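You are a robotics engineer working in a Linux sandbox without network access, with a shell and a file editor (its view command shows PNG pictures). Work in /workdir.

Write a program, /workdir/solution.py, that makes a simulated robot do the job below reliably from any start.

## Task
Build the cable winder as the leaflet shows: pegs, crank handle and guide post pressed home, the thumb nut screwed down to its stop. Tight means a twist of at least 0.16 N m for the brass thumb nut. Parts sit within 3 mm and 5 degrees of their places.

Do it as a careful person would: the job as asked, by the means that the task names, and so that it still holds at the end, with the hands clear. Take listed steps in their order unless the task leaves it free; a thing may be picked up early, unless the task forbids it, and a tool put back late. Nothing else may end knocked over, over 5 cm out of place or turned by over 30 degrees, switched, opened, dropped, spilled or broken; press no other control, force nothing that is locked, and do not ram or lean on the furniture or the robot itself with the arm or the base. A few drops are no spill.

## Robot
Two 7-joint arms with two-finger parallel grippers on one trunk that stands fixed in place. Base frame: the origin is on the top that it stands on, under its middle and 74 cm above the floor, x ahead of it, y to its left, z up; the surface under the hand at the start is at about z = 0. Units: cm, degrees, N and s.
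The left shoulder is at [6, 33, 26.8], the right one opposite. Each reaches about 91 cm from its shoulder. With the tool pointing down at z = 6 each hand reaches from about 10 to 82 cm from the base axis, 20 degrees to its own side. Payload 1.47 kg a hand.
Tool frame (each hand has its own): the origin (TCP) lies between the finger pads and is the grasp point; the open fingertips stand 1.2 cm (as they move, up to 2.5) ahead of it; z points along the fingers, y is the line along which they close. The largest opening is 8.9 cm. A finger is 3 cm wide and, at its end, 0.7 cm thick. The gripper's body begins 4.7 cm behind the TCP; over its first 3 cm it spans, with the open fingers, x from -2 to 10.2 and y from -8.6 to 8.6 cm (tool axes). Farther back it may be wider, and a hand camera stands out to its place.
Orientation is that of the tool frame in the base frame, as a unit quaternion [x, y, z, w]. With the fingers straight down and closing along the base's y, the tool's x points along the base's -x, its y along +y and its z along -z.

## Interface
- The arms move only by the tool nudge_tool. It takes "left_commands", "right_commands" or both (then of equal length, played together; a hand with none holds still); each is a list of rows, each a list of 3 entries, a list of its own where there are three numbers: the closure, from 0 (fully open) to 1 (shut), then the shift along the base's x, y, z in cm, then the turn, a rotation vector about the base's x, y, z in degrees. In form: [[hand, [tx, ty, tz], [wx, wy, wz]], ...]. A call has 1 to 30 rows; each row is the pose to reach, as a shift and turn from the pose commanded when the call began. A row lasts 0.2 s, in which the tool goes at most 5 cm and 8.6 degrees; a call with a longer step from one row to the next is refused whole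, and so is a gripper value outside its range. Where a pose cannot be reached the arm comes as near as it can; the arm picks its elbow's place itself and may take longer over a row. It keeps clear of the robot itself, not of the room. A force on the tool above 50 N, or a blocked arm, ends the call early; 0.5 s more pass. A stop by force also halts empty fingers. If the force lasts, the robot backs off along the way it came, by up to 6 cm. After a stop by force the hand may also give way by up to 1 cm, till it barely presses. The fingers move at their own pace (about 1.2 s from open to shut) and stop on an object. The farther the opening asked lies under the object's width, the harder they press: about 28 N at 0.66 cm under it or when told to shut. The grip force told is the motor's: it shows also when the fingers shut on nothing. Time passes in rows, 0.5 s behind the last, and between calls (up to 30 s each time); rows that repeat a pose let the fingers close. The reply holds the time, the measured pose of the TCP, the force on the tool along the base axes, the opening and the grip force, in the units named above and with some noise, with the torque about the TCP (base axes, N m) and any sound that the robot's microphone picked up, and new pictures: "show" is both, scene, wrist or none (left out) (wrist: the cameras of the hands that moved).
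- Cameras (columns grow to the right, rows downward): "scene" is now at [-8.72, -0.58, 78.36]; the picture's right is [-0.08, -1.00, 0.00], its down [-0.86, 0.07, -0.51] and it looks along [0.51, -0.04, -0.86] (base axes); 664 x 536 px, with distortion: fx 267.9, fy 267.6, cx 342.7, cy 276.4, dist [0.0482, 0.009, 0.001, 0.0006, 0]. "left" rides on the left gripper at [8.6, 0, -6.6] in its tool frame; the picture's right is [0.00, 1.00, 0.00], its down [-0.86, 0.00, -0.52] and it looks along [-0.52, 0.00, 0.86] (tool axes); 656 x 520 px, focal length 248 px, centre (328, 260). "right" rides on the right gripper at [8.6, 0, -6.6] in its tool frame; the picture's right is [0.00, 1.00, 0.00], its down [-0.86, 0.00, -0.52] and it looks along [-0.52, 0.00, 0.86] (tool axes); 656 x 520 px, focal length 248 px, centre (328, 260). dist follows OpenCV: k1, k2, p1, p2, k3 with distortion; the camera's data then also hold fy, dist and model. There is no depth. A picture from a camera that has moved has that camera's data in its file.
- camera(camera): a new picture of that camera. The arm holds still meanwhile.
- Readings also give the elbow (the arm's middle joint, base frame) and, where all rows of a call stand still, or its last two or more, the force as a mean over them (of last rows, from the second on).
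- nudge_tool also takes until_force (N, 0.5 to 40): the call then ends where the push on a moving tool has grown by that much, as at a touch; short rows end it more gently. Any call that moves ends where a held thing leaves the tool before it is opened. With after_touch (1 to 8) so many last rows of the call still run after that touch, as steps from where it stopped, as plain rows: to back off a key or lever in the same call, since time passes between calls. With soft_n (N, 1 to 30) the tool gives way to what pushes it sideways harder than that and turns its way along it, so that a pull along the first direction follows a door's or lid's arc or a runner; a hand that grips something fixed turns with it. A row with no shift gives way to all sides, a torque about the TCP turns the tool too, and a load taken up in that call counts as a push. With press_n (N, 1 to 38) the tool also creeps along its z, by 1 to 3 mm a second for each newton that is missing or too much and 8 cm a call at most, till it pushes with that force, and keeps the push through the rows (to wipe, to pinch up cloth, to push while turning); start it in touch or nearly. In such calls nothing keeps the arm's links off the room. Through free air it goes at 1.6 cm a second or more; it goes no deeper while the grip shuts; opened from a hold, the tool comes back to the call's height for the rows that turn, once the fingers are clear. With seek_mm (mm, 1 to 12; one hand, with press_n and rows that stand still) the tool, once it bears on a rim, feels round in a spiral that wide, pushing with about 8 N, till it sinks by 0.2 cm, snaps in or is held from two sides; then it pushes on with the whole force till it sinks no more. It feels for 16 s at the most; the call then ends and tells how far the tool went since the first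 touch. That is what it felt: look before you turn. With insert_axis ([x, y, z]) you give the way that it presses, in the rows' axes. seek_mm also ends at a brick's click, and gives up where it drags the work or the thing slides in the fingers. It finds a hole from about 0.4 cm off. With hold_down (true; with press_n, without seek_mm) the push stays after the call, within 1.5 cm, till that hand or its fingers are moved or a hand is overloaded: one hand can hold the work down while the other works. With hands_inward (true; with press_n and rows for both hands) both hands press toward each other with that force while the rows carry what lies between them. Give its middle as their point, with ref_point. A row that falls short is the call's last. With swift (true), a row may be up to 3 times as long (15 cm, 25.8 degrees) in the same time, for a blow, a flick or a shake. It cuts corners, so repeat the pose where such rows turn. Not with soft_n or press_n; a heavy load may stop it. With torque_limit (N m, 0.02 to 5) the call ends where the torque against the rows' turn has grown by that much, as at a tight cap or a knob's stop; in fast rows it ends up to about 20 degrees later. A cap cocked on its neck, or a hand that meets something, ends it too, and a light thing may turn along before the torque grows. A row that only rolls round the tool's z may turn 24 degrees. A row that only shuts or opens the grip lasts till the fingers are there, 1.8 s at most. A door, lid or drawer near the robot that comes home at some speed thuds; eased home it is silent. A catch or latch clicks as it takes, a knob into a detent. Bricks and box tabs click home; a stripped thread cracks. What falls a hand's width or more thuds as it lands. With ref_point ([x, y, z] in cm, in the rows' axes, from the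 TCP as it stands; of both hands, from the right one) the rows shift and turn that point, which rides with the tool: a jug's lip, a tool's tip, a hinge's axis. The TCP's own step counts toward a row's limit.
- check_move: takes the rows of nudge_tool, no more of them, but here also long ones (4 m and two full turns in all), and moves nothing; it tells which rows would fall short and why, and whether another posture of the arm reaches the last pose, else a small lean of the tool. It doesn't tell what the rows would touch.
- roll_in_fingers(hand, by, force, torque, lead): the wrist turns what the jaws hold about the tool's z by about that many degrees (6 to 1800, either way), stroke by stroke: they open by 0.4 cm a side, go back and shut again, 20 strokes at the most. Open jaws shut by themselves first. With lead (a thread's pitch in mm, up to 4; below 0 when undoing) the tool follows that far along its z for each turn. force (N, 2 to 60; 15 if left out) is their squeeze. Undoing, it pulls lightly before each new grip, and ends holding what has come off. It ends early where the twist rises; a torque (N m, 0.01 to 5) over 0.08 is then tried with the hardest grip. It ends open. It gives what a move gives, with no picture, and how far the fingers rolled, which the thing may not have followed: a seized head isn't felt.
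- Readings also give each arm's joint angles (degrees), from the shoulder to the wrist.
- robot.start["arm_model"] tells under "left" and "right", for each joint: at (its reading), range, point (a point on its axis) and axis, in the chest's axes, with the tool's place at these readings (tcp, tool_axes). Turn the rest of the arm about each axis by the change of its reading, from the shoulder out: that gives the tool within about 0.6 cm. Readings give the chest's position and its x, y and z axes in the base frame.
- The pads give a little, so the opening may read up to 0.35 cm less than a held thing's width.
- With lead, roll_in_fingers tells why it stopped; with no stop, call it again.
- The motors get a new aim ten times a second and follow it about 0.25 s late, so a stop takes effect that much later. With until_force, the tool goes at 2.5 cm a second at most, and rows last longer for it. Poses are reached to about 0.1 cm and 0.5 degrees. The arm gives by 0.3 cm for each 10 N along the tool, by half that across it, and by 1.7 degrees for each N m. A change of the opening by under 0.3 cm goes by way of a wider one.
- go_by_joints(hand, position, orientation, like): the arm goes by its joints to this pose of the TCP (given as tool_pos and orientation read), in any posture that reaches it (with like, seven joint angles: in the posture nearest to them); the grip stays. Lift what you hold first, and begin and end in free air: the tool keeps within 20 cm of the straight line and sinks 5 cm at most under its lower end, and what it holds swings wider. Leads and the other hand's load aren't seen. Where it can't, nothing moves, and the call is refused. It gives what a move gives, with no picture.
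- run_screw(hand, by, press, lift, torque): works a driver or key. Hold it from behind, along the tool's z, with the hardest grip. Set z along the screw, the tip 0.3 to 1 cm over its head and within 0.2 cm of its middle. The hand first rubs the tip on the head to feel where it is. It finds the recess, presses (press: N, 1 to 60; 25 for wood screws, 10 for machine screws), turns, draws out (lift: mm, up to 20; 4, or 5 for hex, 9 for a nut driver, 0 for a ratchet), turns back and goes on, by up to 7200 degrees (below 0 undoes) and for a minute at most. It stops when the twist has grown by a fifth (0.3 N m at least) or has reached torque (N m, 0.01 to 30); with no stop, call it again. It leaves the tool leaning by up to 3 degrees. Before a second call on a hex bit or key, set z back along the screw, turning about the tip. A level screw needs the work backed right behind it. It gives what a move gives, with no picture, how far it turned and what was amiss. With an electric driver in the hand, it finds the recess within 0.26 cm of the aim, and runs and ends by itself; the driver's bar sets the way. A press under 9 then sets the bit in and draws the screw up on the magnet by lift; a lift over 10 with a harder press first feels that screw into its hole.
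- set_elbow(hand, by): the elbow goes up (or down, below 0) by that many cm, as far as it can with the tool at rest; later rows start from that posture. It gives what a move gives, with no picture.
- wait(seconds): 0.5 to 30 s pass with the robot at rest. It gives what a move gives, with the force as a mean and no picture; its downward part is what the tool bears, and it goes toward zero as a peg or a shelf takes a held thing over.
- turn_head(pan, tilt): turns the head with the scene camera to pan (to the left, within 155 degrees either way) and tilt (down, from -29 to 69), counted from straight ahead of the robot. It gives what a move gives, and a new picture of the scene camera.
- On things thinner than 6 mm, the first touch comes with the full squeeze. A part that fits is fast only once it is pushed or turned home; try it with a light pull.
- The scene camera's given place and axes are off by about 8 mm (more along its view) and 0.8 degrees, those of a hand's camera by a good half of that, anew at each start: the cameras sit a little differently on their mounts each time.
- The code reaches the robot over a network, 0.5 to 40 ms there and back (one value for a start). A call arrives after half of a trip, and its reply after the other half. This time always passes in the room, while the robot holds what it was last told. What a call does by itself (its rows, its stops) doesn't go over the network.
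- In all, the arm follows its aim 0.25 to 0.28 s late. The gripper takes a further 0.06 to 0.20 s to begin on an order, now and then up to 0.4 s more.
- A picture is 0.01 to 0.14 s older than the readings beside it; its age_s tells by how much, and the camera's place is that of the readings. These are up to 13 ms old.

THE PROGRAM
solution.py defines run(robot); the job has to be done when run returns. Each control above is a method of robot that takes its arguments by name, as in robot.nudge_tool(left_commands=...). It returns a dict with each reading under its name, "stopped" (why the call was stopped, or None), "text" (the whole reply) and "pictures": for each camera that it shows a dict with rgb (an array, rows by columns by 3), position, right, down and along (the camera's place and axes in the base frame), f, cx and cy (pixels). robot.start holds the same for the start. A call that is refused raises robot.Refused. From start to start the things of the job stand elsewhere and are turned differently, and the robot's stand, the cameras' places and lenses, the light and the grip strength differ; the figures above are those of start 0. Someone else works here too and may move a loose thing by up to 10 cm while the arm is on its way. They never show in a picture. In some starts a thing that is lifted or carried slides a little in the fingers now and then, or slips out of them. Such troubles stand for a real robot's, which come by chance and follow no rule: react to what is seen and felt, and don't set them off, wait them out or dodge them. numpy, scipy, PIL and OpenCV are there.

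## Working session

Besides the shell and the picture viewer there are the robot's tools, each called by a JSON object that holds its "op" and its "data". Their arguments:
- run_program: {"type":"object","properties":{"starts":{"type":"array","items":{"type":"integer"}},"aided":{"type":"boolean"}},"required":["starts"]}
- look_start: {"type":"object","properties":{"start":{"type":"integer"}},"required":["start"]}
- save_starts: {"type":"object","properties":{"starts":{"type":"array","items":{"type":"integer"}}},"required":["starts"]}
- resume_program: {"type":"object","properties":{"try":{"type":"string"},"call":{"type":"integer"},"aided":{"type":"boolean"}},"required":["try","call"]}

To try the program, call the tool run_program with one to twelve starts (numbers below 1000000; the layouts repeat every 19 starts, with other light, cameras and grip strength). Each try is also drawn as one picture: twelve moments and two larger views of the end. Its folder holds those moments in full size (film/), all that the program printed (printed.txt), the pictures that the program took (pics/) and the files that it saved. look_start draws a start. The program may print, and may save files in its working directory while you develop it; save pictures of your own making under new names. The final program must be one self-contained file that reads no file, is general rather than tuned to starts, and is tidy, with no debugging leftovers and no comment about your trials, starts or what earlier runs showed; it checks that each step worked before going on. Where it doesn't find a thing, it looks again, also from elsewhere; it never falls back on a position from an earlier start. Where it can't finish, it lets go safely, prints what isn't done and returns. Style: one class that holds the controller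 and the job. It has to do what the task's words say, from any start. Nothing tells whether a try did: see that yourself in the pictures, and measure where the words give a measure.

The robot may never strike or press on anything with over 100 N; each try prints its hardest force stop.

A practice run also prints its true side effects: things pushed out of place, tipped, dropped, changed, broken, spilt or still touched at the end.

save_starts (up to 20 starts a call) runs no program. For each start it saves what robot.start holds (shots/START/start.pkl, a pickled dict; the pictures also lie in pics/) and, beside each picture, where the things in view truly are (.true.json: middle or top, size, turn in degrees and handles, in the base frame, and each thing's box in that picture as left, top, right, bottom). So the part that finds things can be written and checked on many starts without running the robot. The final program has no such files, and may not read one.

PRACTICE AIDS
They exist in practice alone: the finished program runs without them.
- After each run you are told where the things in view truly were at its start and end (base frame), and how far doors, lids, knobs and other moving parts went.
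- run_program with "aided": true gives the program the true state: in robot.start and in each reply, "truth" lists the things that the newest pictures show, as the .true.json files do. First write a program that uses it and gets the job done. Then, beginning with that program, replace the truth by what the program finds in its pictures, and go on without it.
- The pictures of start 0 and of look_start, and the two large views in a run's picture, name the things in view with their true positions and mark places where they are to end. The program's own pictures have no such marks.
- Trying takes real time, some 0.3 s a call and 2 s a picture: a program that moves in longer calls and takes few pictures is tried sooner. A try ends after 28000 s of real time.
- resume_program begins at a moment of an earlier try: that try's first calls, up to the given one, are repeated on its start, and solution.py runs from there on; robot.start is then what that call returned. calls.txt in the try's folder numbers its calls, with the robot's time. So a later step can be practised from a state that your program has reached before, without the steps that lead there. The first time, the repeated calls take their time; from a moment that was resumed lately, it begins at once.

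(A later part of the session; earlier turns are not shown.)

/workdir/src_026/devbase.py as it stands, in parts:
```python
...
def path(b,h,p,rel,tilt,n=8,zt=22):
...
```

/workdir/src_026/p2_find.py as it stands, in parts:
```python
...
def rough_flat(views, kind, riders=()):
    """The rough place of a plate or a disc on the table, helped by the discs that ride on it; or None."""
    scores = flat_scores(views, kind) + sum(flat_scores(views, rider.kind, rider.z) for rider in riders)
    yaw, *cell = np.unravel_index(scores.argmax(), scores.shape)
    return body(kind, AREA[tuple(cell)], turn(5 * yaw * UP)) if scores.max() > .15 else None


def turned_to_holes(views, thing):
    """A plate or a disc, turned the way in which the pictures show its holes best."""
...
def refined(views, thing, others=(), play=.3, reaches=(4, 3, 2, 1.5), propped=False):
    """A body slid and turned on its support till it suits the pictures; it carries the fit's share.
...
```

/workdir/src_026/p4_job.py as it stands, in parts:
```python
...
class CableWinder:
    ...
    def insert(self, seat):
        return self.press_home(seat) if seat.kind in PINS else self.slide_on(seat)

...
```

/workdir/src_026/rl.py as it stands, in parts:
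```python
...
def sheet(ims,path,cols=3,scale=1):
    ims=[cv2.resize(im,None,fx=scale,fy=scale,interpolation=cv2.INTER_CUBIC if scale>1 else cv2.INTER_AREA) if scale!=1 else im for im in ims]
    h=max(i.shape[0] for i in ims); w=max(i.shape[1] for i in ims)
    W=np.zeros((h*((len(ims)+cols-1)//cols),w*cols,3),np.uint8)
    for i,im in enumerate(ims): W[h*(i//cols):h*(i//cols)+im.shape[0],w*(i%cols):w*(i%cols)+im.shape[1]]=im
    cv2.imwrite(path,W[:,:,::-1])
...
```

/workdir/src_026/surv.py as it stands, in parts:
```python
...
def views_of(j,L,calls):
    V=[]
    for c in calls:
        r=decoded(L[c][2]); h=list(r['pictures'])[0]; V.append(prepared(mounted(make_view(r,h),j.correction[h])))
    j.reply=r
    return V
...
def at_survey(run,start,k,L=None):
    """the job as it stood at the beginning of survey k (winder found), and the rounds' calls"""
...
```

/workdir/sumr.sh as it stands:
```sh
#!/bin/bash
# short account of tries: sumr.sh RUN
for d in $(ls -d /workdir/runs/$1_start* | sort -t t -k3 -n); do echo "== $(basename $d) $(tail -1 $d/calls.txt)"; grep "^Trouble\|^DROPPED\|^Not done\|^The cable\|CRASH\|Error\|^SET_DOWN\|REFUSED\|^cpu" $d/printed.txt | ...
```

{"op": "run_program", "data": {"starts": [57,58,60,61,63,64,65,66], "aided": true}}

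```text
start 57: the program ran to its end; ended at 1409 s after 709 calls; force stops 0; side effects: none; picture: runs/027_start57/film.png
truly, at the start (base frame, cm): winder foot middle [32.9, -4.5, 5.8], turned -105.0 degrees; orange bearing ring middle [21.5, 5.0, 0.6], turned -130.0 degrees; blue disc middle [18.6, 13.9, 1.6], turned 94.0 degrees; yellow disc middle [33.5, 13.2, 1.3], turned -67.0 degrees; winding peg middle [15.9, -20.3, 2.7], turned 177.0 degrees; winding peg middle [39.0, -16.5, 2.7], turned 4.0 degrees; winding peg middle [21.9, -21.5, 2.7], turned -85.0 degrees; winding peg middle [19.5, -30.3, 2.7], turned 29.0 degrees; brass thumb nut middle [28.7, 25.9, 0.7], turned 137.0 degrees; red crank handle middle [39.2, -31.5, 2.7], turned 130.0 degrees; black guide post middle [14.7, -5.5, 3.6], turned 97.0 degrees; peg block middle [31.5, -24.5, 0.9], turned -90.0 degrees; cable winder leaflet middle [61.3, -5.8, 13.3], turned -89.0 degrees; black fuse cap middle [41.5, 28.5, 1.3], turned 90.0 degrees; ceramic fuse middle [42.8, 35.5, 2.0], turned 90.0 degrees; purple cell middle [43.9, 41.5, 3.5], turned -90.0 degrees
truly, at the end (base frame, cm): winder foot middle [32.9, -4.5, 5.8], turned -105.0 degrees; blue disc middle [33.6, -2.1, 4.6], turned 75.0 degrees; yellow disc middle [33.6, -2.1, 8.9], turned -104.0 degrees; winding peg middle [30.7, -1.3, 5.9], turned 49.0 degrees; winding peg middle [32.8, -5.0, 5.9], turned -74.0 degrees; winding peg middle [36.5, -2.9, 5.9], turned 56.0 degrees; brass thumb nut middle [33.5, -2.1, 10.9], turned 111.0 degrees; red crank handle middle [30.6, -3.8, 10.4], turned 143.0 degrees; black guide post middle [31.5, -10.2, 4.2], turned 103.0 degrees; silver battery charger middle [39.8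, 51.0, 3.4], turned 90.0 degrees; plug block middle [42.8, 56.0, 1.8], turned -90.0 degrees; green blanking plug middle [39.8, 42.0, 2.4], turned 90.0 degrees; purple cell middle [43.9, 41.5, 3.5], turned -90.0 degrees; purple cell middle [47.7, 41.5, 3.5], turned 90.0 degrees; ceramic fuse middle [42.8, 35.5, 2.0], turned 90.0 degrees; charging bar leaflet middle [62.9, 54.0, 13.3], turned -90.0 degrees

   703 t1396 nudge r 3 [29.91, -10.19, 8.15] F [0.4, -1.0, 0.1] w 2.76 0.2 e49  
   704 t1398 nudge r 7 [29.83, -10.21, 17.26] F [-0.1, -0.4, 0.3] w 2.76 0.1 e48  
   705 t1398 nudge r 1 [29.84, -10.21, 17.21] F [-0.9, 0.1, 0.5] w 2.76 0.1 e48 show=wrist  
  * is_seated ('post', True, array([0.  , 0.04, 0.17, 0.  ])) ['0.69/106']
The post is mounted.
  * complete [33.64 -2.02] -104.5 spool -104.7 ['0.69/106']
FINISH 
RECOVER 
   706 t1400 nudge r 3 [29.84, -10.21, 17.21] F [-0.2, -0.1, -0.9] w 2.76 0.1 e48  
   707 t1400 nudge r 1 [29.81, -10.25, 17.46] F [-0.2, 0.1, 0.8] w 2.76 0.1 e48  
   708 t1405 nudge r 20 [35.99, -34.42, 24.05] F [-0.6, 0.1, 0.0] w 2.76 0.0 e44  
   709 t1409 nudge r 18 [30.04, -56.04, 30.01] F [0.2, -0.1, -0.3] w 2.76 0.1 e50  
The cable winder is built.
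cpu 159

start 58: the program ran to its end; ended at 1716 s after 818 calls; force stops 0; side effects: none; picture: runs/027_start58/film.png
truly, at the start (base frame, cm): winder foot middle [22.6, -1.8, 5.8], turned -97.0 degrees; orange bearing ring middle [34.1, 7.3, 0.6], turned 159.0 degrees; blue disc middle [18.8, 15.5, 1.6], turned 9.0 degrees; yellow disc middle [42.1, 17.7, 1.3], turned -140.0 degrees; winding peg middle [14.3, -22.8, 2.7], turned 157.0 degrees; winding peg middle [43.1, -17.7, 2.7], turned -173.0 degrees; winding peg middle [28.8, -13.1, 2.7], turned 119.0 degrees; winding peg middle [24.2, -33.8, 2.7], turned -85.0 degrees; brass thumb nut middle [47.4, -11.5, 0.7], turned -162.0 degrees; red crank handle middle [45.2, -30.3, 2.7], turned -128.0 degrees; black guide post middle [42.1, -11.6, 3.6], turned -120.0 degrees; peg block middle [31.5, -24.5, 0.9], turned -90.0 degrees; cable winder leaflet middle [62.4, -4.0, 13.3], turned -90.0 degrees; black fuse cap middle [41.5, 28.5, 1.3], turned 90.0 degrees; ceramic fuse middle [42.8, 35.5, 2.0], turned 90.0 degrees
truly, at the end (base frame, cm): winder foot middle [22.6, -1.8, 5.8], turned -97.0 degrees; blue disc middle [22.9, 0.6, 4.6], turned -8.0 degrees; yellow disc middle [22.9, 0.6, 8.9], turned -98.0 degrees; winding peg middle [25.9, 0.2, 5.9], turned 137.0 degrees; winding peg middle [22.5, -2.4, 5.9], turned 125.0 degrees; winding peg middle [19.9, 1.0, 5.9], turned 75.0 degrees; brass thumb nut middle [22.9, 0.6, 10.9], turned -135.0 degrees; red crank handle middle [20.2, -1.4, 10.4], turned -41.0 degrees; black guide post middle [21.8, -7.8, 4.2], turned 79.0 degrees; silver battery charger middle [39.8, 51.0, 3.4], turned 90.0 degrees; plug block middle [42.8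, 56.0, 1.8], turned -90.0 degrees; green blanking plug middle [39.8, 42.0, 2.4], turned 90.0 degrees; purple cell middle [43.9, 41.5, 3.5], turned -90.0 degrees; purple cell middle [47.7, 41.5, 3.5], turned 90.0 degrees; charging bar leaflet middle [62.8, 54.0, 13.3], turned -90.0 degrees; black fuse cap middle [41.5, 28.5, 1.3], turned 90.0 degrees
=13  snap
   812 t1703 nudge l 3 [20.29, -8.57, 8.18] F [0.3, -0.5, -0.4] w 2.77 0.0 e52  
   813 t1705 nudge l 7 [20.3, -8.48, 16.94] F [0.5, 0.0, -0.2] w 2.77 0.1 e55  
   814 t1705 nudge l 1 [20.29, -8.49, 16.94] F [-0.1, -0.2, 0.1] w 2.77 0.0 e55 show=wrist  
  * is_seated ('post', True, array([ 0.  , -0.  ,  0.03,  0.  ])) ['0.74/105']
The post is mounted.
  * complete [22.91  0.65] -96.9 spool -96.9 ['0.74/105']
FINISH 
RECOVER 
   815 t1707 nudge l 3 [20.29, -8.48, 16.93] F [-0.4, 0.4, -1.2] w 2.77 0.0 e55  
   816 t1708 nudge l 1 [20.3, -8.5, 17.46] F [-1.0, 0.4, 0.9] w 2.77 0.1 e55  
   817 t1712 nudge l 20 [36.02, 31.99, 24.9] F [0.9, -0.2, -0.7] w 2.77 0.1 e55  
   818 t1716 nudge l 14 [29.98, 55.91, 30.17] F [0.3, 0.1, -0.2] w 2.77 0.0 e55  
The cable winder is built.
cpu 209

start 60: the program ran to its end; ended at 1589 s after 726 calls; force stops 0; side effects: none; picture: runs/027_start60/film.png
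truly, at the start (base frame, cm): winder foot middle [23.4, 1.5, 5.8], turned 176.0 degrees; orange bearing ring middle [43.0, -0.2, 0.6], turned 53.0 degrees; blue disc middle [16.6, 17.3, 1.6], turned 8.0 degrees; yellow disc middle [35.9, 23.0, 1.3], turned -115.0 degrees; winding peg middle [9.8, -10.9, 2.7], turned -130.0 degrees; winding peg middle [34.3, -3.1, 2.7], turned -18.0 degrees; winding peg middle [15.2, -9.5, 2.7], turned 14.0 degrees; winding peg middle [28.5, 9.7, 2.7], turned -58.0 degrees; brass thumb nut middle [40.0, -26.1, 0.7], turned 173.0 degrees; red crank handle middle [44.3, -14.7, 2.7], turned 132.0 degrees; black guide post middle [29.7, -25.8, 0.9], turned -7.0 degrees; cable winder leaflet middle [57.4, 1.0, 13.3], turned -90.0 degrees; peg block middle [30.9, -14.9, 0.9], turned -87.0 degrees; black fuse cap middle [36.5, 33.5, 1.3], turned 90.0 degrees
truly, at the end (base frame, cm): winder foot middle [23.5, 1.6, 5.8], turned 177.0 degrees; blue disc middle [25.9, 1.5, 4.6], turned -5.0 degrees; yellow disc middle [25.9, 1.4, 8.9], turned 175.0 degrees; winding peg middle [25.6, -1.5, 5.9], turned -107.0 degrees; winding peg middle [22.9, 1.7, 5.9], turned 27.0 degrees; winding peg middle [28.9, 1.2, 5.9], turned -39.0 degrees; brass thumb nut middle [25.9, 1.5, 10.9], turned 177.0 degrees; red crank handle middle [32.7, 1.3, 0.8], turned 34.0 degrees; black guide post middle [29.7, -25.8, 0.9], turned -7.0 degrees; silver battery charger middle [34.8, 56.0, 3.4], turned 90.0 degrees; green blanking plug middle [34.8, 47.0, 2.4], turned 90.0 degrees; purple cell middle [38.9, 46.5, 3.5], turned -90.0 degrees; plug block middle [37.8, 61.0, 1.8], turned -90.0 degrees; purple cell middle [42.7, 46.5, 3.5], turned 90.0 degrees; ceramic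 fuse middle [37.8, 40.5, 2.0], turned 90.0 degrees; charging bar leaflet middle [57.8, 59.0, 13.3], turned -90.0 degrees
truly, parts that move: light switch rocker turns from -7 (shut) to 7 (open) degrees: 7 at the start, 7 to 7 on the way, 7 at the end
20 t1573 nudge r 1 [39.78, -16.76, 23.11] F [-0.1, 0.0, 0.7] w 0.74 0.0 e53 show=wrist  
   722 t1578 nudge r 18 [28.21, -24.59, 23.15] F [0.1, -0.1, 0.4] w 0.68 0.1 e51  
   723 t1578 nudge r 1 [28.21, -24.59, 23.14] F [-0.1, 0.5, 0.0] w 0.68 0.0 e51 show=wrist  
  * is_seated ('handle', False, array([0.  , 0.  , 0.52, 0.  ])) ['0.09/302']
  * take_stock missing []; block[ 30.91 -14.89  -0.  ] handle[31.81  3.69  0.21] post[ 29.83 -22.27   0.69] ['0.78/446']
Trouble: no handle is found within reach.
FINISH 
RECOVER 
   724 t1585 nudge r 3 [28.21, -24.59, 23.14] F [0.0, -1.0, 0.0] w 0.68 0.1 e51  
   725 t1586 nudge r 1 [28.21, -24.59, 23.14] F [-0.8, 0.1, -0.5] w 0.68 0.1 e51  
   726 t1588 nudge r 12 [30.1, -55.9, 29.77] F [0.1, 0.6, -0.6] w 0.7 0.1 e46  
Not done: handle, post
cpu 270

start 61: the program ran to its end; ended at 1082 s after 550 calls; force stops 0; side effects: none; picture: runs/027_start61/film.png
truly, at the start (base frame, cm): winder foot middle [25.1, 1.1, 5.8], turned -100.0 degrees; orange bearing ring middle [46.2, 2.9, 0.6], turned -130.0 degrees; blue disc middle [26.1, 23.3, 1.6], turned 0.0 degrees; yellow disc middle [43.4, 13.3, 1.3], turned 123.0 degrees; winding peg middle [36.8, -3.4, 2.7], turned 94.0 degrees; winding peg middle [23.1, -36.9, 2.7], turned -179.0 degrees; winding peg middle [43.4, -4.6, 2.7], turned 159.0 degrees; winding peg middle [13.0, -8.9, 2.7], turned -87.0 degrees; brass thumb nut middle [17.8, -12.9, 0.7], turned 176.0 degrees; red crank handle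 middle [13.2, -15.4, 2.7], turned -4.0 degrees; black guide post middle [45.8, -24.6, 3.6], turned -134.0 degrees; cable winder leaflet middle [62.3, 0.6, 13.3], turned -92.0 degrees; peg block middle [31.5, -19.5, 0.9], turned -90.0 degrees; black fuse cap middle [41.5, 33.5, 1.3], turned 90.0 degrees; ceramic fuse middle [42.8, 40.5, 2.0], turned 90.0 degrees
truly, at the end (base frame, cm): winder foot middle [25.1, 1.1, 5.8], turned -100.0 degrees; blue disc middle [25.6, 3.5, 4.6], turned -12.0 degrees; yellow disc middle [25.6, 3.5, 8.9], turned -101.0 degrees; winding peg middle [22.7, 4.1, 5.9], turned 117.0 degrees; winding peg middle [25.0, 0.5, 5.9], turned 170.0 degrees; winding peg middle [28.5, 2.9, 5.9], turned 173.0 degrees; winding peg middle [26.2, 6.4, 5.9], turned -97.0 degrees; brass thumb nut middle [25.5, 3.4, 10.9], turned -176.0 degrees; red crank handle middle [22.7, 1.6, 10.4], turned 14.0 degrees; black guide post middle [24.1, -4.7, 4.2], turned 27.0 degrees; silver battery charger middle [39.8, 56.0, 3.4], turned 90.0 degrees; green blanking plug middle [39.8, 47.0, 2.4], turned 90.0 degrees; purple cell middle [43.9, 46.5, 3.5], turned -90.0 degrees; plug block middle [42.8, 61.0, 1.8], turned -90.0 degrees; purple cell middle [47.7, 46.5, 3.5], turned 90.0 degrees; ceramic fuse middle [42.8, 40.5, 2.0], turned 90.0 degrees
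truly, parts that move: light switch rocker turns from -7 (shut) to 7 (open) degrees: 7 at the start, 7 to 7 on the way, 7 at the end
 t1072 nudge r 8 [25.12, -6.03, 8.14] F [-2.4, -2.3, 13.9] w 1.78 21.7 e56 press_n=13  snap
   545 t1073 nudge r 3 [25.11, -6.05, 8.14] F [-0.1, -0.1, -0.2] w 2.77 0.1 e56  
   546 t1075 nudge r 7 [24.93, -6.06, 17.1] F [0.4, -0.7, 0.3] w 2.77 0.1 e54  
   547 t1076 nudge r 1 [24.94, -6.04, 17.07] F [0.0, 0.2, 0.1] w 2.77 0.1 e55 show=wrist  
  * is_seated ('post', True, array([0.02, 0.01, 0.1 , 0.  ])) ['0.80/107']
The post is mounted.
  * complete [25.51  3.64] -100.0 spool -101.4 ['0.80/107']
FINISH 
RECOVER 
   548 t1078 nudge r 3 [24.94, -6.05, 17.07] F [0.6, -0.8, -0.2] w 2.77 0.0 e55  
   549 t1078 nudge r 1 [24.96, -6.04, 17.51] F [0.2, 0.4, -0.2] w 2.77 0.0 e54  
   550 t1082 nudge r 18 [30.02, -56.08, 30.02] F [-0.1, -0.5, 0.5] w 2.77 0.0 e55  
The cable winder is built.
cpu 90

start 63: the program ran to its end; ended at 1430 s after 701 calls; force stops 0; side effects: none; picture: runs/027_start63/film.png
truly, at the start (base frame, cm): winder foot middle [25.6, 2.2, 5.8], turned 130.0 degrees; orange bearing ring middle [43.3, -1.4, 0.6], turned -176.0 degrees; blue disc middle [27.5, 24.3, 1.6], turned 161.0 degrees; yellow disc middle [41.8, 23.7, 1.3], turned -98.0 degrees; winding peg middle [39.3, -8.5, 2.7], turned -41.0 degrees; winding peg middle [43.8, -9.6, 2.7], turned 138.0 degrees; winding peg middle [37.3, -0.5, 2.7], turned 111.0 degrees; winding peg middle [41.6, -26.8, 2.7], turned 161.0 degrees; brass thumb nut middle [41.0, 10.7, 0.7], turned 171.0 degrees; red crank handle middle [47.8, -15.0, 2.7], turned -100.0 degrees; black guide post middle [22.9, -10.8, 3.6], turned 76.0 degrees; cable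 winder leaflet middle [62.6, -1.0, 13.3], turned -92.0 degrees; peg block middle [31.5, -19.5, 0.9], turned -90.0 degrees; black fuse cap middle [41.5, 33.5, 1.3], turned 90.0 degrees; ceramic fuse middle [42.8, 40.5, 2.0], turned 90.0 degrees; purple cell middle [43.9, 46.5, 3.5], turned -90.0 degrees
truly, at the end (base frame, cm): winder foot middle [25.6, 2.2, 5.8], turned 130.0 degrees; blue disc middle [27.1, 0.3, 4.6], turned 131.0 degrees; yellow disc middle [27.1, 0.3, 8.9], turned 132.0 degrees; winding peg middle [29.1, -2.0, 5.9], turned -43.0 degrees; winding peg middle [24.9, -1.7, 5.9], turned 93.0 degrees; winding peg middle [29.4, 2.3, 5.9], turned 110.0 degrees; brass thumb nut middle [27.1, 0.3, 10.9], turned -32.0 degrees; red crank handle middle [27.3, 3.7, 10.4], turned -25.0 degrees; black guide post middle [21.8, 6.7, 4.2], turned 84.0 degrees; silver battery charger middle [39.8, 56.0, 3.4], turned 90.0 degrees; green blanking plug middle [39.8, 47.0, 2.4], turned 90.0 degrees; purple cell middle [43.9, 46.5, 3.5], turned -90.0 degrees; plug block middle [42.8, 61.0, 1.8], turned -90.0 degrees; purple cell middle [47.7, 46.5, 3.5], turned 90.0 degrees; ceramic fuse middle [42.8, 40.5, 2.0], turned 90.0 degrees; black fuse cap middle [41.5, 33.5, 1.3], turned 90.0 degrees
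694 t1416 nudge r 18 [40.05, -17.82, 22.85] F [0.4, -0.5, 0.1] w 0.68 0.0 e54  
   695 t1416 nudge r 1 [40.06, -17.79, 22.86] F [0.4, 0.4, 1.1] w 0.68 0.0 e54 show=wrist  
   697 t1421 nudge r 18 [27.99, -25.67, 23.12] F [0.8, -0.4, 0.2] w 0.68 0.1 e49  
   698 t1421 nudge r 1 [28.01, -25.66, 23.13] F [-0.4, -0.7, -1.1] w 0.68 0.2 e49 show=wrist  
  * is_seated ('post', True, array([ 0.08, -0.1 ,  0.01,  0.  ])) ['0.68/372']
  * take_stock missing []; block[ 31.42 -19.46  -0.  ] ['0.91/1042']
FINISH 
RECOVER 
   699 t1427 nudge r 3 [28.01, -25.66, 23.13] F [0.9, -0.5, -0.5] w 0.68 0.1 e49  
   700 t1427 nudge r 1 [28.01, -25.66, 23.13] F [0.2, 0.4, -0.3] w 0.68 0.1 e49  
   701 t1430 nudge r 12 [29.99, -56.09, 29.98] F [-0.6, 0.7, -0.3] w 0.68 0.0 e54  
The cable winder is built.
cpu 180

start 64: the program ran to its end; ended at 1879 s after 1110 calls; force stops 0; side effects: none; picture: runs/027_start64/film.png
truly, at the start (base frame, cm): winder foot middle [29.8, 2.1, 5.8], turned -89.0 degrees; orange bearing ring middle [38.8, 1.1, 0.6], turned 131.0 degrees; blue disc middle [18.8, 19.1, 1.6], turned -73.0 degrees; yellow disc middle [34.6, 20.0, 1.3], turned -33.0 degrees; winding peg middle [38.7, -13.1, 2.7], turned 131.0 degrees; winding peg middle [2.3, -11.3, 2.7], turned 179.0 degrees; winding peg middle [34.6, -25.8, 2.7], turned -31.0 degrees; winding peg middle [38.0, -5.5, 2.7], turned -174.0 degrees; brass thumb nut middle [43.7, -7.6, 0.7], turned -72.0 degrees; red crank handle middle [13.5, -2.1, 2.7], turned 173.0 degrees; black guide post middle [9.1, -9.9, 3.6], turned 161.0 degrees; cable winder leaflet middle [57.7, -9.6, 13.3], turned -89.0 degrees; peg block middle [26.5, -19.5, 0.9], turned -90.0 degrees
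truly, at the end (base frame, cm): winder foot middle [29.7, 2.2, 5.8], turned -88.0 degrees; blue disc middle [29.6, 4.6, 4.6], turned -91.0 degrees; yellow disc middle [29.7, 4.6, 8.9], turned -90.0 degrees; winding peg middle [29.6, 1.6, 5.9], turned -144.0 degrees; winding peg middle [26.7, 4.7, 5.9], turned -59.0 degrees; winding peg middle [32.6, 4.6, 5.9], turned 103.0 degrees; brass thumb nut middle [29.6, 4.6, 10.9], turned -97.0 degrees; red crank handle middle [27.2, 2.2, 10.4], turned -10.0 degrees; black guide post middle [29.9, -3.8, 4.2], turned 133.0 degrees; silver battery charger middle [34.8, 56.0, 3.4], turned 90.0 degrees; green blanking plug middle [34.8, 47.0, 2.4], turned 90.0 degrees; purple cell middle [38.9, 46.5, 3.5], turned -90.0 degrees; plug block middle [37.8, 61.0, 1.8], turned -90.0 degrees; purple cell middle [42.7, 46.5, 3.5], turned 90.0 degrees; ceramic fuse middle [37.8, 40.5, 2.0], turned 90.0 degrees; charging bar leaflet middle [57.8, 59.0, 13.3], turned -90.0 degrees
truly, parts that move: light switch rocker turns from -7 (shut) to 7 (open) degrees: 7 at the start, 7 to 7 on the way, 7 at the end
3  snap
   1104 t1868 nudge r 3 [29.91, -3.8, 7.45] F [-0.1, 0.6, -0.6] w 2.79 0.0 e46  
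   1105 t1870 nudge r 7 [29.9, -3.68, 16.92] F [0.8, 0.3, 0.4] w 2.79 0.0 e48  
   1106 t1871 nudge r 1 [29.92, -3.69, 16.87] F [-0.2, 0.1, -0.4] w 2.79 0.1 e48 show=wrist  
  * is_seated ('post', True, array([ 0.01, -0.01, -0.08,  0.  ])) ['0.98/92']
The post is mounted.
  * complete [29.65  4.65] -88.4 spool -90.3 ['0.98/92']
FINISH 
RECOVER 
   1107 t1872 nudge r 3 [29.91, -3.69, 16.87] F [0.2, 1.2, 0.4] w 2.79 0.1 e48  
   1108 t1873 nudge r 1 [29.91, -3.78, 17.5] F [0.0, 0.3, 0.5] w 2.79 0.1 e48  
   1109 t1878 nudge r 20 [31.28, -53.81, 29.42] F [0.4, 0.2, -0.8] w 2.79 0.1 e52  
   1110 t1879 nudge r 2 [30.05, -56.09, 29.93] F [-0.3, 0.9, 0.2] w 2.79 0.1 e51  
The cable winder is built.
cpu 407

start 65: the program ran to its end; ended at 924 s after 431 calls; force stops 0; side effects: none; picture: runs/027_start65/film.png
truly, at the start (base frame, cm): winder foot middle [24.4, 1.9, 5.8], turned -83.0 degrees; orange bearing ring middle [36.0, -11.0, 0.6], turned -154.0 degrees; blue disc middle [18.0, 20.5, 1.6], turned 42.0 degrees; yellow disc middle [35.0, 22.6, 1.3], turned 137.0 degrees; winding peg middle [38.9, 4.1, 2.7], turned 89.0 degrees; winding peg middle [41.3, -23.8, 2.7], turned 86.0 degrees; winding peg middle [9.3, 4.4, 2.7], turned 159.0 degrees; winding peg middle [43.1, -14.9, 2.7], turned -85.0 degrees; brass thumb nut middle [10.2, -10.6, 0.7], turned 87.0 degrees; red crank handle middle [14.5, -14.2, 2.7], turned -118.0 degrees; black guide post middle [20.8, -30.7, 3.6], turned 140.0 degrees; cable winder leaflet middle [57.2, 0.7, 13.3], turned -91.0 degrees; peg block middle [26.5, -19.5, 0.9], turned -90.0 degrees; black fuse cap middle [36.5, 33.5, 1.3], turned 90.0 degrees; ceramic fuse middle [37.8, 40.5, 2.0], turned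 90.0 degrees
truly, at the end (base frame, cm): winder foot middle [24.4, 1.9, 5.8], turned -83.0 degrees; orange bearing ring middle [34.0, -10.7, 1.3], turned -107.0 degrees; blue disc middle [18.0, 20.5, 1.6], turned 42.0 degrees; yellow disc middle [35.0, 22.6, 1.3], turned 137.0 degrees; winding peg middle [38.9, 4.1, 2.7], turned 89.0 degrees; winding peg middle [41.3, -23.8, 2.7], turned 86.0 degrees; winding peg middle [9.3, 4.4, 2.7], turned 159.0 degrees; winding peg middle [43.1, -14.9, 2.7], turned -85.0 degrees; brass thumb nut middle [10.2, -10.6, 0.7], turned 87.0 degrees; red crank handle middle [14.5, -14.2, 2.7], turned -118.0 degrees; black guide post middle [20.8, -30.7, 3.6], turned 140.0 degrees; silver battery charger middle [34.8, 56.0, 3.4], turned 90.0 degrees; green blanking plug middle [34.8, 47.0, 2.4], turned 90.0 degrees; purple cell middle [38.9, 46.5, 3.5], turned -90.0 degrees; plug block middle [37.8, 61.0, 1.8], turned -90.0 degrees; purple cell middle [42.7, 46.5, 3.5], turned 90.0 degrees
truly, parts that move: light switch rocker turns from -7 (shut) to 7 (open) degrees: 7 at the start, 7 to 7 on the way, 7 at the end
 422 t909 nudge r 1 [44.03, -9.76, 22.94] F [-0.8, 0.2, -0.8] w 0.48 0.0 e56 show=wrist  
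   424 t912 nudge r 13 [31.99, -25.69, 23.04] F [0.1, 0.1, -0.1] w 0.48 0.2 e49  
   425 t912 nudge r 1 [32.0, -25.69, 23.03] F [0.0, 0.3, -0.2] w 0.48 0.1 e49 show=wrist  
   427 t916 nudge r 12 [24.11, -9.64, 22.92] F [0.3, 0.8, 0.7] w 0.48 0.1 e39  
   428 t916 nudge r 1 [24.1, -9.66, 22.99] F [0.1, -0.4, 0.5] w 0.48 0.0 e39 show=wrist  
Trouble: the winder isn't seen.
FINISH 
RECOVER 
   429 t919 nudge r 3 [24.1, -9.66, 22.98] F [0.6, 0.3, -0.8] w 0.48 0.0 e39  
   430 t920 nudge r 1 [24.1, -9.66, 22.98] F [-0.5, 0.7, 0.1] w 0.48 0.1 e39  
   431 t924 nudge r 18 [29.95, -56.06, 30.02] F [0.3, -0.3, -0.3] w 0.48 0.2 e55  
Not done: ring, blue, peg, peg, peg, peg, yellow, nut, handle, post
cpu 893

start 66: the program ran to its end; ended at 1529 s after 757 calls; force stops 0; side effects: none; picture: runs/027_start66/film.png
truly, at the start (base frame, cm): winder foot middle [12.9, 2.7, 5.8], turned -98.0 degrees; orange bearing ring middle [35.5, -12.2, 0.6], turned 76.0 degrees; blue disc middle [41.9, 5.1, 1.6], turned 29.0 degrees; yellow disc middle [29.4, 18.2, 1.3], turned 173.0 degrees; winding peg middle [29.5, -12.7, 2.7], turned 21.0 degrees; winding peg middle [48.6, -13.5, 2.7], turned -56.0 degrees; winding peg middle [49.0, -19.2, 2.7], turned -99.0 degrees; winding peg middle [11.1, -16.7, 2.7], turned 168.0 degrees; brass thumb nut middle [46.4, -31.5, 0.7], turned -82.0 degrees; red crank handle middle [17.2, -13.8, 2.7], turned -133.0 degrees; black guide post middle [23.1, -12.2, 3.6], turned -40.0 degrees; peg block middle [31.5, -24.5, 0.9], turned -90.0 degrees; cable winder leaflet middle [61.9, -8.9, 13.3], turned -89.0 degrees; black fuse cap middle [41.5, 28.5, 1.3], turned 90.0 degrees; light switch rocker middle [73.5, -47.0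, 45.3], turned to 7.0 degrees (shut -7.0, open 7.0); ceramic fuse middle [42.8, 35.5, 2.0], turned 90.0 degrees
truly, at the end (base frame, cm): winder foot middle [13.0, 2.7, 5.8], turned -99.0 degrees; blue disc middle [13.4, 5.1, 4.6], turned -10.0 degrees; yellow disc middle [13.4, 5.1, 8.9], turned -100.0 degrees; winding peg middle [10.5, 5.6, 5.9], turned -7.0 degrees; winding peg middle [14.0, 8.1, 5.9], turned -31.0 degrees; winding peg middle [16.4, 4.6, 5.9], turned -176.0 degrees; brass thumb nut middle [13.4, 5.1, 10.9], turned 2.0 degrees; red crank handle middle [10.6, 3.2, 10.4], turned -19.0 degrees; black guide post middle [12.1, -3.2, 4.2], turned 167.0 degrees; silver battery charger middle [39.8, 51.0, 3.4], turned 90.0 degrees; plug block middle [42.8, 56.0, 1.8], turned -90.0 degrees; green blanking plug middle [39.8, 42.0, 2.4], turned 90.0 degrees; purple cell middle [43.9, 41.5, 3.5], turned -90.0 degrees; purple cell middle [47.7, 41.5, 3.5], turned 90.0 degrees; ceramic fuse middle [42.8, 35.5, 2.0], turned 90.0 degrees; charging bar leaflet middle [62.9, 54.0, 13.3], turned -90.0 degrees
truly, parts that move: light switch rocker turns from -7 (shut) to 7 (open) degrees: 7 at the start, 7 to 7 on the way, 7 at the end
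18 nudge r 8 [13.71, -3.92, 8.14] F [0.3, -0.9, 12.8] w 1.77 19.2 e56 press_n=13  snap
   752 t1520 nudge r 3 [13.71, -3.93, 8.14] F [0.1, -0.1, 0.9] w 2.75 0.0 e56  
   753 t1522 nudge r 7 [13.61, -4.13, 16.96] F [-0.4, -0.4, 0.3] w 2.75 0.1 e55  
   754 t1522 nudge r 1 [13.61, -4.12, 16.93] F [0.8, 0.1, -0.7] w 2.75 0.1 e55 show=wrist  
  * is_seated ('post', True, array([-0.01,  0.01, -0.01,  0.  ])) ['0.87/105']
The post is mounted.
  * complete [13.28  5.27] -98.7 spool -100.4 ['0.87/105']
FINISH 
RECOVER 
   755 t1524 nudge r 3 [13.61, -4.13, 16.93] F [0.3, -0.3, 0.5] w 2.75 0.0 e55  
   756 t1525 nudge r 1 [13.62, -4.06, 17.56] F [-0.2, 0.5, -0.2] w 2.75 0.0 e55  
   757 t1529 nudge r 20 [29.91, -55.98, 29.96] F [0.3, -0.6, -0.9] w 2.75 0.0 e48  
The cable winder is built.
cpu 168
```

```bash
cd /workdir && ./sumr.sh 027 | cut -c1-150
```

```text
== 027_start57 709 1409.1 s nudge_tool
      1 Trouble: the ring isn't where it was.
      1 DROPPED ring at [33.73 -2.06 17.58] [(array([23.8, -2.7,  0.6]), 0)]
      1 Trouble: test drop.
      1 DROPPED peg at [36.56 -2.75 19.14] [(array([ 31.4, -10.7,   2.5]), 90), (array([ 39. , -16.5,   2.7]), 0), (array([33. , -5.1,  5.9]), 0), (ar
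      1 Trouble: test drop.
      1 DROPPED nut at [33.62  2.96 17.45] [(array([35.4, 14.3,  0.7]), 180)]
      1 Trouble: test drop.
      2 SET_DOWN 
      1 DROPPED handle at [30.57 -3.91 19.54] [(array([ 31.9, -16.7,   0.8]), 90)]
      1 Trouble: test drop.
      1 SET_DOWN 
      1 DROPPED post at [23.91 -5.7  21.23] [(array([21.4, -6.7,  0.9]), 86)]
      1 Trouble: test drop.
      1 SET_DOWN 
      1 The cable winder is built.
      1 cpu 159
   seeks 0, aligns 21
== 027_start58 818 1715.6 s nudge_tool
      1 Trouble: the ring isn't where it was.
      1 DROPPED ring at [22.85  0.72 17.45] [(array([50.4,  5.7,  1.3]), 90)]
      1 Trouble: test drop.
      1 Trouble: the left hand touched something on its way down.
      1 Trouble: the right hand touched something on its way down.
      1 Trouble: the left hand touched something on its way down.
      1 SET_DOWN 
      1 DROPPED peg at [25.99  0.02 19.08] [(array([ 14.3, -22.8,   2.7]), 0), (array([34.9, -3.5,  0.7]), 90), (array([ 28.8, -13.1,   2.7]), 0), (ar
      1 Trouble: test drop.
      1 Trouble: the right hand fell short.
      1 SET_DOWN 
      1 DROPPED peg at [34.81  0.5  17.56] [(array([25.8, -0.3,  5.9]), 0), (array([35.6, -0.1,  0.7]), 90), (array([22. , -2.4,  5.9]), 1), (array([2
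      1 Trouble: test drop.
      1 SET_DOWN 
      1 DROPPED nut at [38.33 -4.97 17.54] [(array([ 47.4, -11.5,   0.7]), 0)]
      1 Trouble: test drop.
      1 DROPPED post at [21.86 -7.91 21.19] [(array([26.8, -8.8,  2.4]), 75)]
      1 Trouble: test drop.
      1 SET_DOWN 
      1 The cable winder is built.
      1 cpu 209
   seeks 3, aligns 22
== 027_start60 726 1588.5 s nudge_tool
      1 DROPPED ring at [25.59  1.18 17.3 ] [(array([36.2,  0.7,  0.6]), 0)]
      1 Trouble: test drop.
      1 Trouble: the blue isn't where it was.
      1 DROPPED peg at [26.   -1.84 19.07] [(array([  9.8, -10.9,   2.7]), 0), (array([34.3, -3.1,  2.7]), 0), (array([15.2, -9.5,  2.7]), 0), (array(
      1 Trouble: test drop.
      1 DROPPED peg at [28.9   0.87 19.09] [(array([  9.8, -10.9,   2.7]), 0), (array([46.4, -9.6,  0.7]), 90), (array([22.9,  1.7,  5.9]), 1), (array
      1 Trouble: test drop.
      1 SET_DOWN 
      1 DROPPED nut at [34.56 -9.36 17.83] [(array([ 39.9, -20.3,   0.7]), 0)]
      1 Trouble: test drop.
      1 DROPPED handle at [33.15 -2.05 19.63] [(array([32.7,  1.3,  0.8]), 85)]
      1 Trouble: test drop.
      6 Trouble: no handle is found within reach.
      1 Not done: handle, post
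      1 cpu 270
   seeks 2, aligns 16
== 027_start61 550 1082.4 s nudge_tool
      1 DROPPED ring at [31.25  2.82 17.4 ] [(array([48.2, -6.2,  0.6]), 0)]
      1 Trouble: test drop.
      1 DROPPED nut at [24.81 -4.75 17.47] [(array([ 20.6, -14. ,   0.7]), 180)]
      1 Trouble: test drop.
      1 SET_DOWN 
      1 Trouble: the nut isn't where it was.
      1 DROPPED post at [ 34.12 -10.49  21.04] [(array([ 48.5, -16. ,   0.9]), 86)]
      1 Trouble: test drop.
      1 The cable winder is built.
      1 cpu 90
   seeks 0, aligns 20
== 027_start63 701 1430.3 s nudge_tool
      1 Trouble: the left hand was stopped in row 2 (left hand): the held thing left the tool; the commanded pose is now the measured one.
      1 DROPPED peg at [25.24  2.73 19.12] [(array([28.8, -2.1,  5.9]), 1), (array([43.9, -9.6,  2.7]), 0), (array([29.5,  2.1,  5.9]), 0), (array([31
      1 Trouble: test drop.
      1 SET_DOWN 
      1 DROPPED peg at [35.86 -1.25 17.62] [(array([29. , -2. ,  5.9]), 1), (array([24.8, -1.5,  5.9]), 0), (array([29.5,  2.2,  5.9]), 0), (array([ 4
      1 Trouble: test drop.
      1 SET_DOWN 
      1 DROPPED nut at [36.34  7.21 17.55] [(array([44. , 10. ,  0.7]), 180)]
      1 Trouble: test drop.
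      2 SET_DOWN 
      1 Trouble: the nut isn't where it was.
      1 DROPPED handle at [ 44.24 -10.53  19.53] [(array([ 45.9, -14.7,   0.8]), 90)]
      1 Trouble: test drop.
      1 Trouble: the post isn't seen at its seat.
      1 The cable winder is built.
      1 cpu 180
   seeks 1, aligns 20
== 027_start64 1110 1878.6 s nudge_tool
      1 DROPPED ring at [29.95  4.49 17.62] [(array([37. ,  1. ,  0.6]), 0)]
      1 Trouble: test drop.
      1 Trouble: the right hand was stopped in row 7 (right hand): the held thing left the tool; the commanded pose is now the measured one.
      1 Trouble: the left hand was stopped in row 9 (left hand): the held thing left the tool; the commanded pose is now the measured one.
      1 DROPPED peg at [32.65  4.63 19.36] [(array([ 38.7, -13.1,   2.7]), 0), (array([  2.3, -11.3,   2.7]), 0), (array([ 34.6, -25.8,   2.7]), 0), (
      1 Trouble: test drop.
      1 Trouble: the left hand was stopped in row 10 (left hand): the held thing left the tool; the commanded pose is now the measured one.
      1 DROPPED peg at [32.48  4.5  19.39] [(array([29.6,  7.5,  5.9]), 1), (array([  2.3, -11.3,   2.7]), 0), (array([42.5, -5.7,  0.7]), 90), (array
      1 Trouble: test drop.
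      1 SET_DOWN 
      1 DROPPED peg at [41.93 -1.9  17.51] [(array([29.6,  7.5,  5.9]), 1), (array([29.7,  1.5,  5.9]), 2), (array([40.2, -0.7,  0.7]), 90), (array([3
      1 Trouble: test drop.
      1 SET_DOWN 
      2 Trouble: no peg is found within reach.
      1 SET_DOWN 
      1 DROPPED peg at [17.91  1.21 17.34] [(array([29.8,  7.5,  5.9]), 1), (array([29.7,  1.4,  5.9]), 1), (array([26.8,  4.6,  5.9]), 2), (array([16
      1 Trouble: test drop.
      3 SET_DOWN 
      1 Trouble: the left hand was stopped in row 6 (left hand): the held thing left the tool; the commanded pose is now the measured one.
      2 SET_DOWN 
      1 The cable winder is built.
      1 cpu 407
   seeks 3, aligns 20
== 027_start65 431 924.1 s nudge_tool
      1 DROPPED ring at [29.15 -1.91 17.46] [(array([ 34. , -10.7,   1.3]), 90)]
      1 Trouble: test drop.
      6 Trouble: the winder isn't seen.
      1 Not done: ring, blue, peg, peg, peg, peg, yellow, nut, handle, post
      1 cpu 893
   seeks 0, aligns 0
== 027_start66 757 1529.3 s nudge_tool
      1 Trouble: the left hand was stopped in row 10 (left hand): the held thing left the tool; the commanded pose is now the measured one.
      1 DROPPED peg at [33.08  0.67 19.29] [(array([ 29.5, -12.7,   2.7]), 0), (array([40.7, -4.9,  0.7]), 90), (array([ 49. , -19.2,   2.7]), 0), (ar
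      1 Trouble: test drop.
      1 DROPPED peg at [31.08 -1.6  18.2 ] [(array([10.3,  5.1,  5.9]), 0), (array([37.4, -2.2,  0.7]), 90), (array([13.3,  8.1,  5.9]), 1), (array([1
      1 Trouble: test drop.
      1 SET_DOWN 
      1 DROPPED nut at [ 40.7  -11.87  17.51] [(array([ 44.8, -23. ,   0.7]), 0)]
      1 Trouble: test drop.
      1 DROPPED handle at [23.97 -2.65 19.41] [(array([21.4, -0.2,  0.8]), 85)]
      1 Trouble: test drop.
      2 SET_DOWN 
      1 Trouble: the left hand was stopped in row 10 (left hand): the held thing left the tool; the commanded pose is now the measured one.
      3 SET_DOWN 
      1 The cable winder is built.
      1 cpu 168
   seeks 4, aligns 20
```

```bash
cd /workdir && grep -v "^   [0-9]" runs/027_start65/printed.txt | cut -c1-260 | head -70
```

```text
RECOVER 
SURVEY 
  * is_seated ('ring', False, array([ 0.01, -0.01, -0.21,  0.  ])) ['0.17/378']
  * take_stock missing ['ring', 'peg', 'peg']; block[ 26.54 -19.49  -0.  ] blue[17.94 20.51 -0.  ] yellow[34.99 22.68  0.02] post[ 20.81 -30.76   0.  ] peg[ 41.39 -23.83   0.  ] nut[ 10.26 -10.67  -0.  ] handle[ 14.48 -14.29   0.  ] peg[ 43.24 -14.83   0.  ] [
  * is_seated ('ring', False, array([ 0.02, -0.01, -0.14,  0.  ])) ['0.15/1021']
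  * take_stock missing ['blue', 'peg', 'peg', 'yellow']; block[ 26.55 -19.51  -0.  ] post[ 20.81 -30.77   0.  ] peg[ 41.41 -23.82   0.  ] ring[ 36.04 -10.95  -0.  ] peg[ 43.2  -14.85   0.  ] handle[ 14.49 -14.32   0.  ] nut[ 10.27 -10.68  -0.  ] ['0.27/875']
PICK right ring at [ 36.04 -10.95  -0.  ] tilt -18 swing 53 cost 1.2
  * track_part [ 36.   -10.95  -0.  ] ['0.99'] ['0.99/85']
  * track_part [ 36.01 -10.97  -0.  ] ['0.81'] ['0.81/85']
  * track_hold ring [ 0.65 -0.04  3.03] [-0.32  0.   -0.95] first 0.87 best 0.87 TRUE [0.45 0.04 2.46] tilt 0/1 err [ 0.01 -0.07  0.  ] ['0.87/85']
MOUNT right ring at [24.04  4.29  4.9 ] tilt -19 swing 47 cost 0.0
DROPPED ring at [29.15 -1.91 17.46] [(array([ 34. , -10.7,   1.3]), 90)]
Trouble: test drop.
RECOVER 
SURVEY 
  * is_seated ('ring', False, array([ 0.01, -0.01, -0.06,  0.  ])) ['0.18/505']
  * take_stock missing ['ring', 'peg', 'peg', 'peg', 'peg', 'handle']; block[ 26.56 -19.51  -0.  ] blue[17.94 20.51 -0.  ] yellow[35.   22.65  0.07] post[ 20.84 -30.77   0.  ] nut[ 10.3  -10.67  -0.  ] ['0.14/403']
Trouble: the winder isn't seen.
RECOVER 
SURVEY 
  * is_seated ('ring', False, array([ 0.01, -0.02, -0.2 ,  0.  ])) ['0.14/453']
  * take_stock missing ['ring', 'peg', 'peg', 'peg', 'handle']; block[ 26.54 -19.53  -0.  ] blue[17.91 20.53 -0.06] yellow[34.99 22.68  0.  ] post[ 20.81 -30.76   0.  ] nut[ 10.26 -10.71  -0.  ] peg[ 41.39 -23.81   0.  ] ['0.13/382']
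Trouble: the winder isn't seen.
RECOVER 
SURVEY 
  * is_seated ('ring', False, array([ 0.01, -0.01, -0.16,  0.  ])) ['0.14/454']
  * take_stock missing ['ring', 'peg', 'peg', 'peg', 'yellow', 'handle']; block[ 26.55 -19.51  -0.  ] blue[17.89 20.58 -0.1 ] post[ 20.83 -30.76   0.  ] peg[ 41.43 -23.81   0.  ] nut[ 10.26 -10.69  -0.  ] ['0.20/321']
Trouble: the winder isn't seen.
RECOVER 
SURVEY 
Trouble: the winder isn't seen.
RECOVER 
SURVEY 
Trouble: the winder isn't seen.
RECOVER 
SURVEY 
Trouble: the winder isn't seen.
FINISH 
RECOVER 
Not done: ring, blue, peg, peg, peg, peg, yellow, nut, handle, post
cpu 893
                                                                                                                                                                                                                                                                    
```

```bash
cd /workdir && cat > t38.py <<'EOF'
import sys; sys.path.insert(0,'/workdir/src')
from surv import *
import rl
run,start=map(int,sys.argv[1:3])
j,L,rounds=at_survey(run,start,0); V=views_of(j,L,sum(rounds,[]))
print(j.correction)
flats=[j.foot]+[refined(V,turned_to_holes(V,refined(V,rough_flat(V,k),[],.5,(6,4,2)))) for k in ('block','blue','yellow')]
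for v in V:
    print(v.hand,v.rgb.mean().round(),['%.2f/%d'%(p.share,p.count) for p in (refined([v],f,flats,.01,(1.5,)) for f in flats)],'free',['%.2f'%p.share for p in (refined([v],f,flats,.3) for f in flats)])
rl.sheet([V[i].rgb for i in (0,1,2,4,5,6)],'v/views.png',3,.85)
EOF
python3 t38.py 27 65
```

```text
{'left': array([ 0.05,  0.64, -0.38, -0.04,  0.79,  0.7 ]), 'right': array([ 0.08, -0.07,  0.48, -0.23,  0.14, -0.56])}
right 86.0 ['0.68/236', '0.91/214', '0.94/295', '0.93/306'] free ['0.75', '0.90', '0.93', '0.93']
right 84.0 ['0.98/240', '0.92/132', '0.94/278', '0.90/298'] free ['0.98', '0.92', '0.94', '0.91']
right 86.0 ['0.78/232', '0.75/65', '0.91/281', '0.87/237'] free ['0.95', '0.75', '0.90', '0.89']
right 85.0 ['0.66/88', '0.87/202', '0.48/46', '0.00/0'] free ['0.93', '0.88', '0.65', '0.00']
left 87.0 ['0.45/240', '0.28/214', '0.16/273', '0.27/124'] free ['0.64', '0.28', '0.92', '0.27']
left 97.0 ['0.29/239', '0.43/117', '0.19/289', '0.48/50'] free ['0.32', '0.77', '0.28', '0.59']
left 90.0 ['0.19/125', '0.34/144', '0.33/59', '0.24/204'] free ['0.58', '0.33', '0.50', '0.89']
left 86.0 ['0.00/0', '0.00/0', '0.27/293', '0.31/283'] free ['0.00', '0.00', '0.82', '0.34']
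left 94.0 ['0.29/193', '0.04/38', '0.38/290', '0.35/295'] free ['0.58', '0.32', '0.63', '0.92']
left 90.0 ['0.52/67', '0.00/0', '0.17/293', '0.13/295'] free ['0.75', '0.00', '0.19', '0.46']
left 81.0 ['0.17/244', '0.36/3', '0.20/293', '0.19/289'] free ['0.63', '0.38', '0.28', '0.93']
left 89.0 ['0.17/243', '0.17/139', '0.28/113', '0.25/292'] free ['0.27', '0.18', '0.80', '0.79']
right 88.0 ['0.75/232', '0.75/210', '0.00/0', '0.96/48'] free ['0.93', '0.88', '0.00', '0.96']
right 85.0 ['0.66/79', '0.86/214', '0.00/0', '0.90/70'] free ['0.97', '0.88', '0.00', '0.89']
right 92.0 ['0.71/195', '0.87/214', '0.00/0', '0.00/0'] free ['0.98', '0.87', '0.00', '0.00']
right 85.0 ['0.77/240', '0.93/208', '0.89/292', '0.68/305'] free ['0.92', '0.90', '0.91', '0.94']
```

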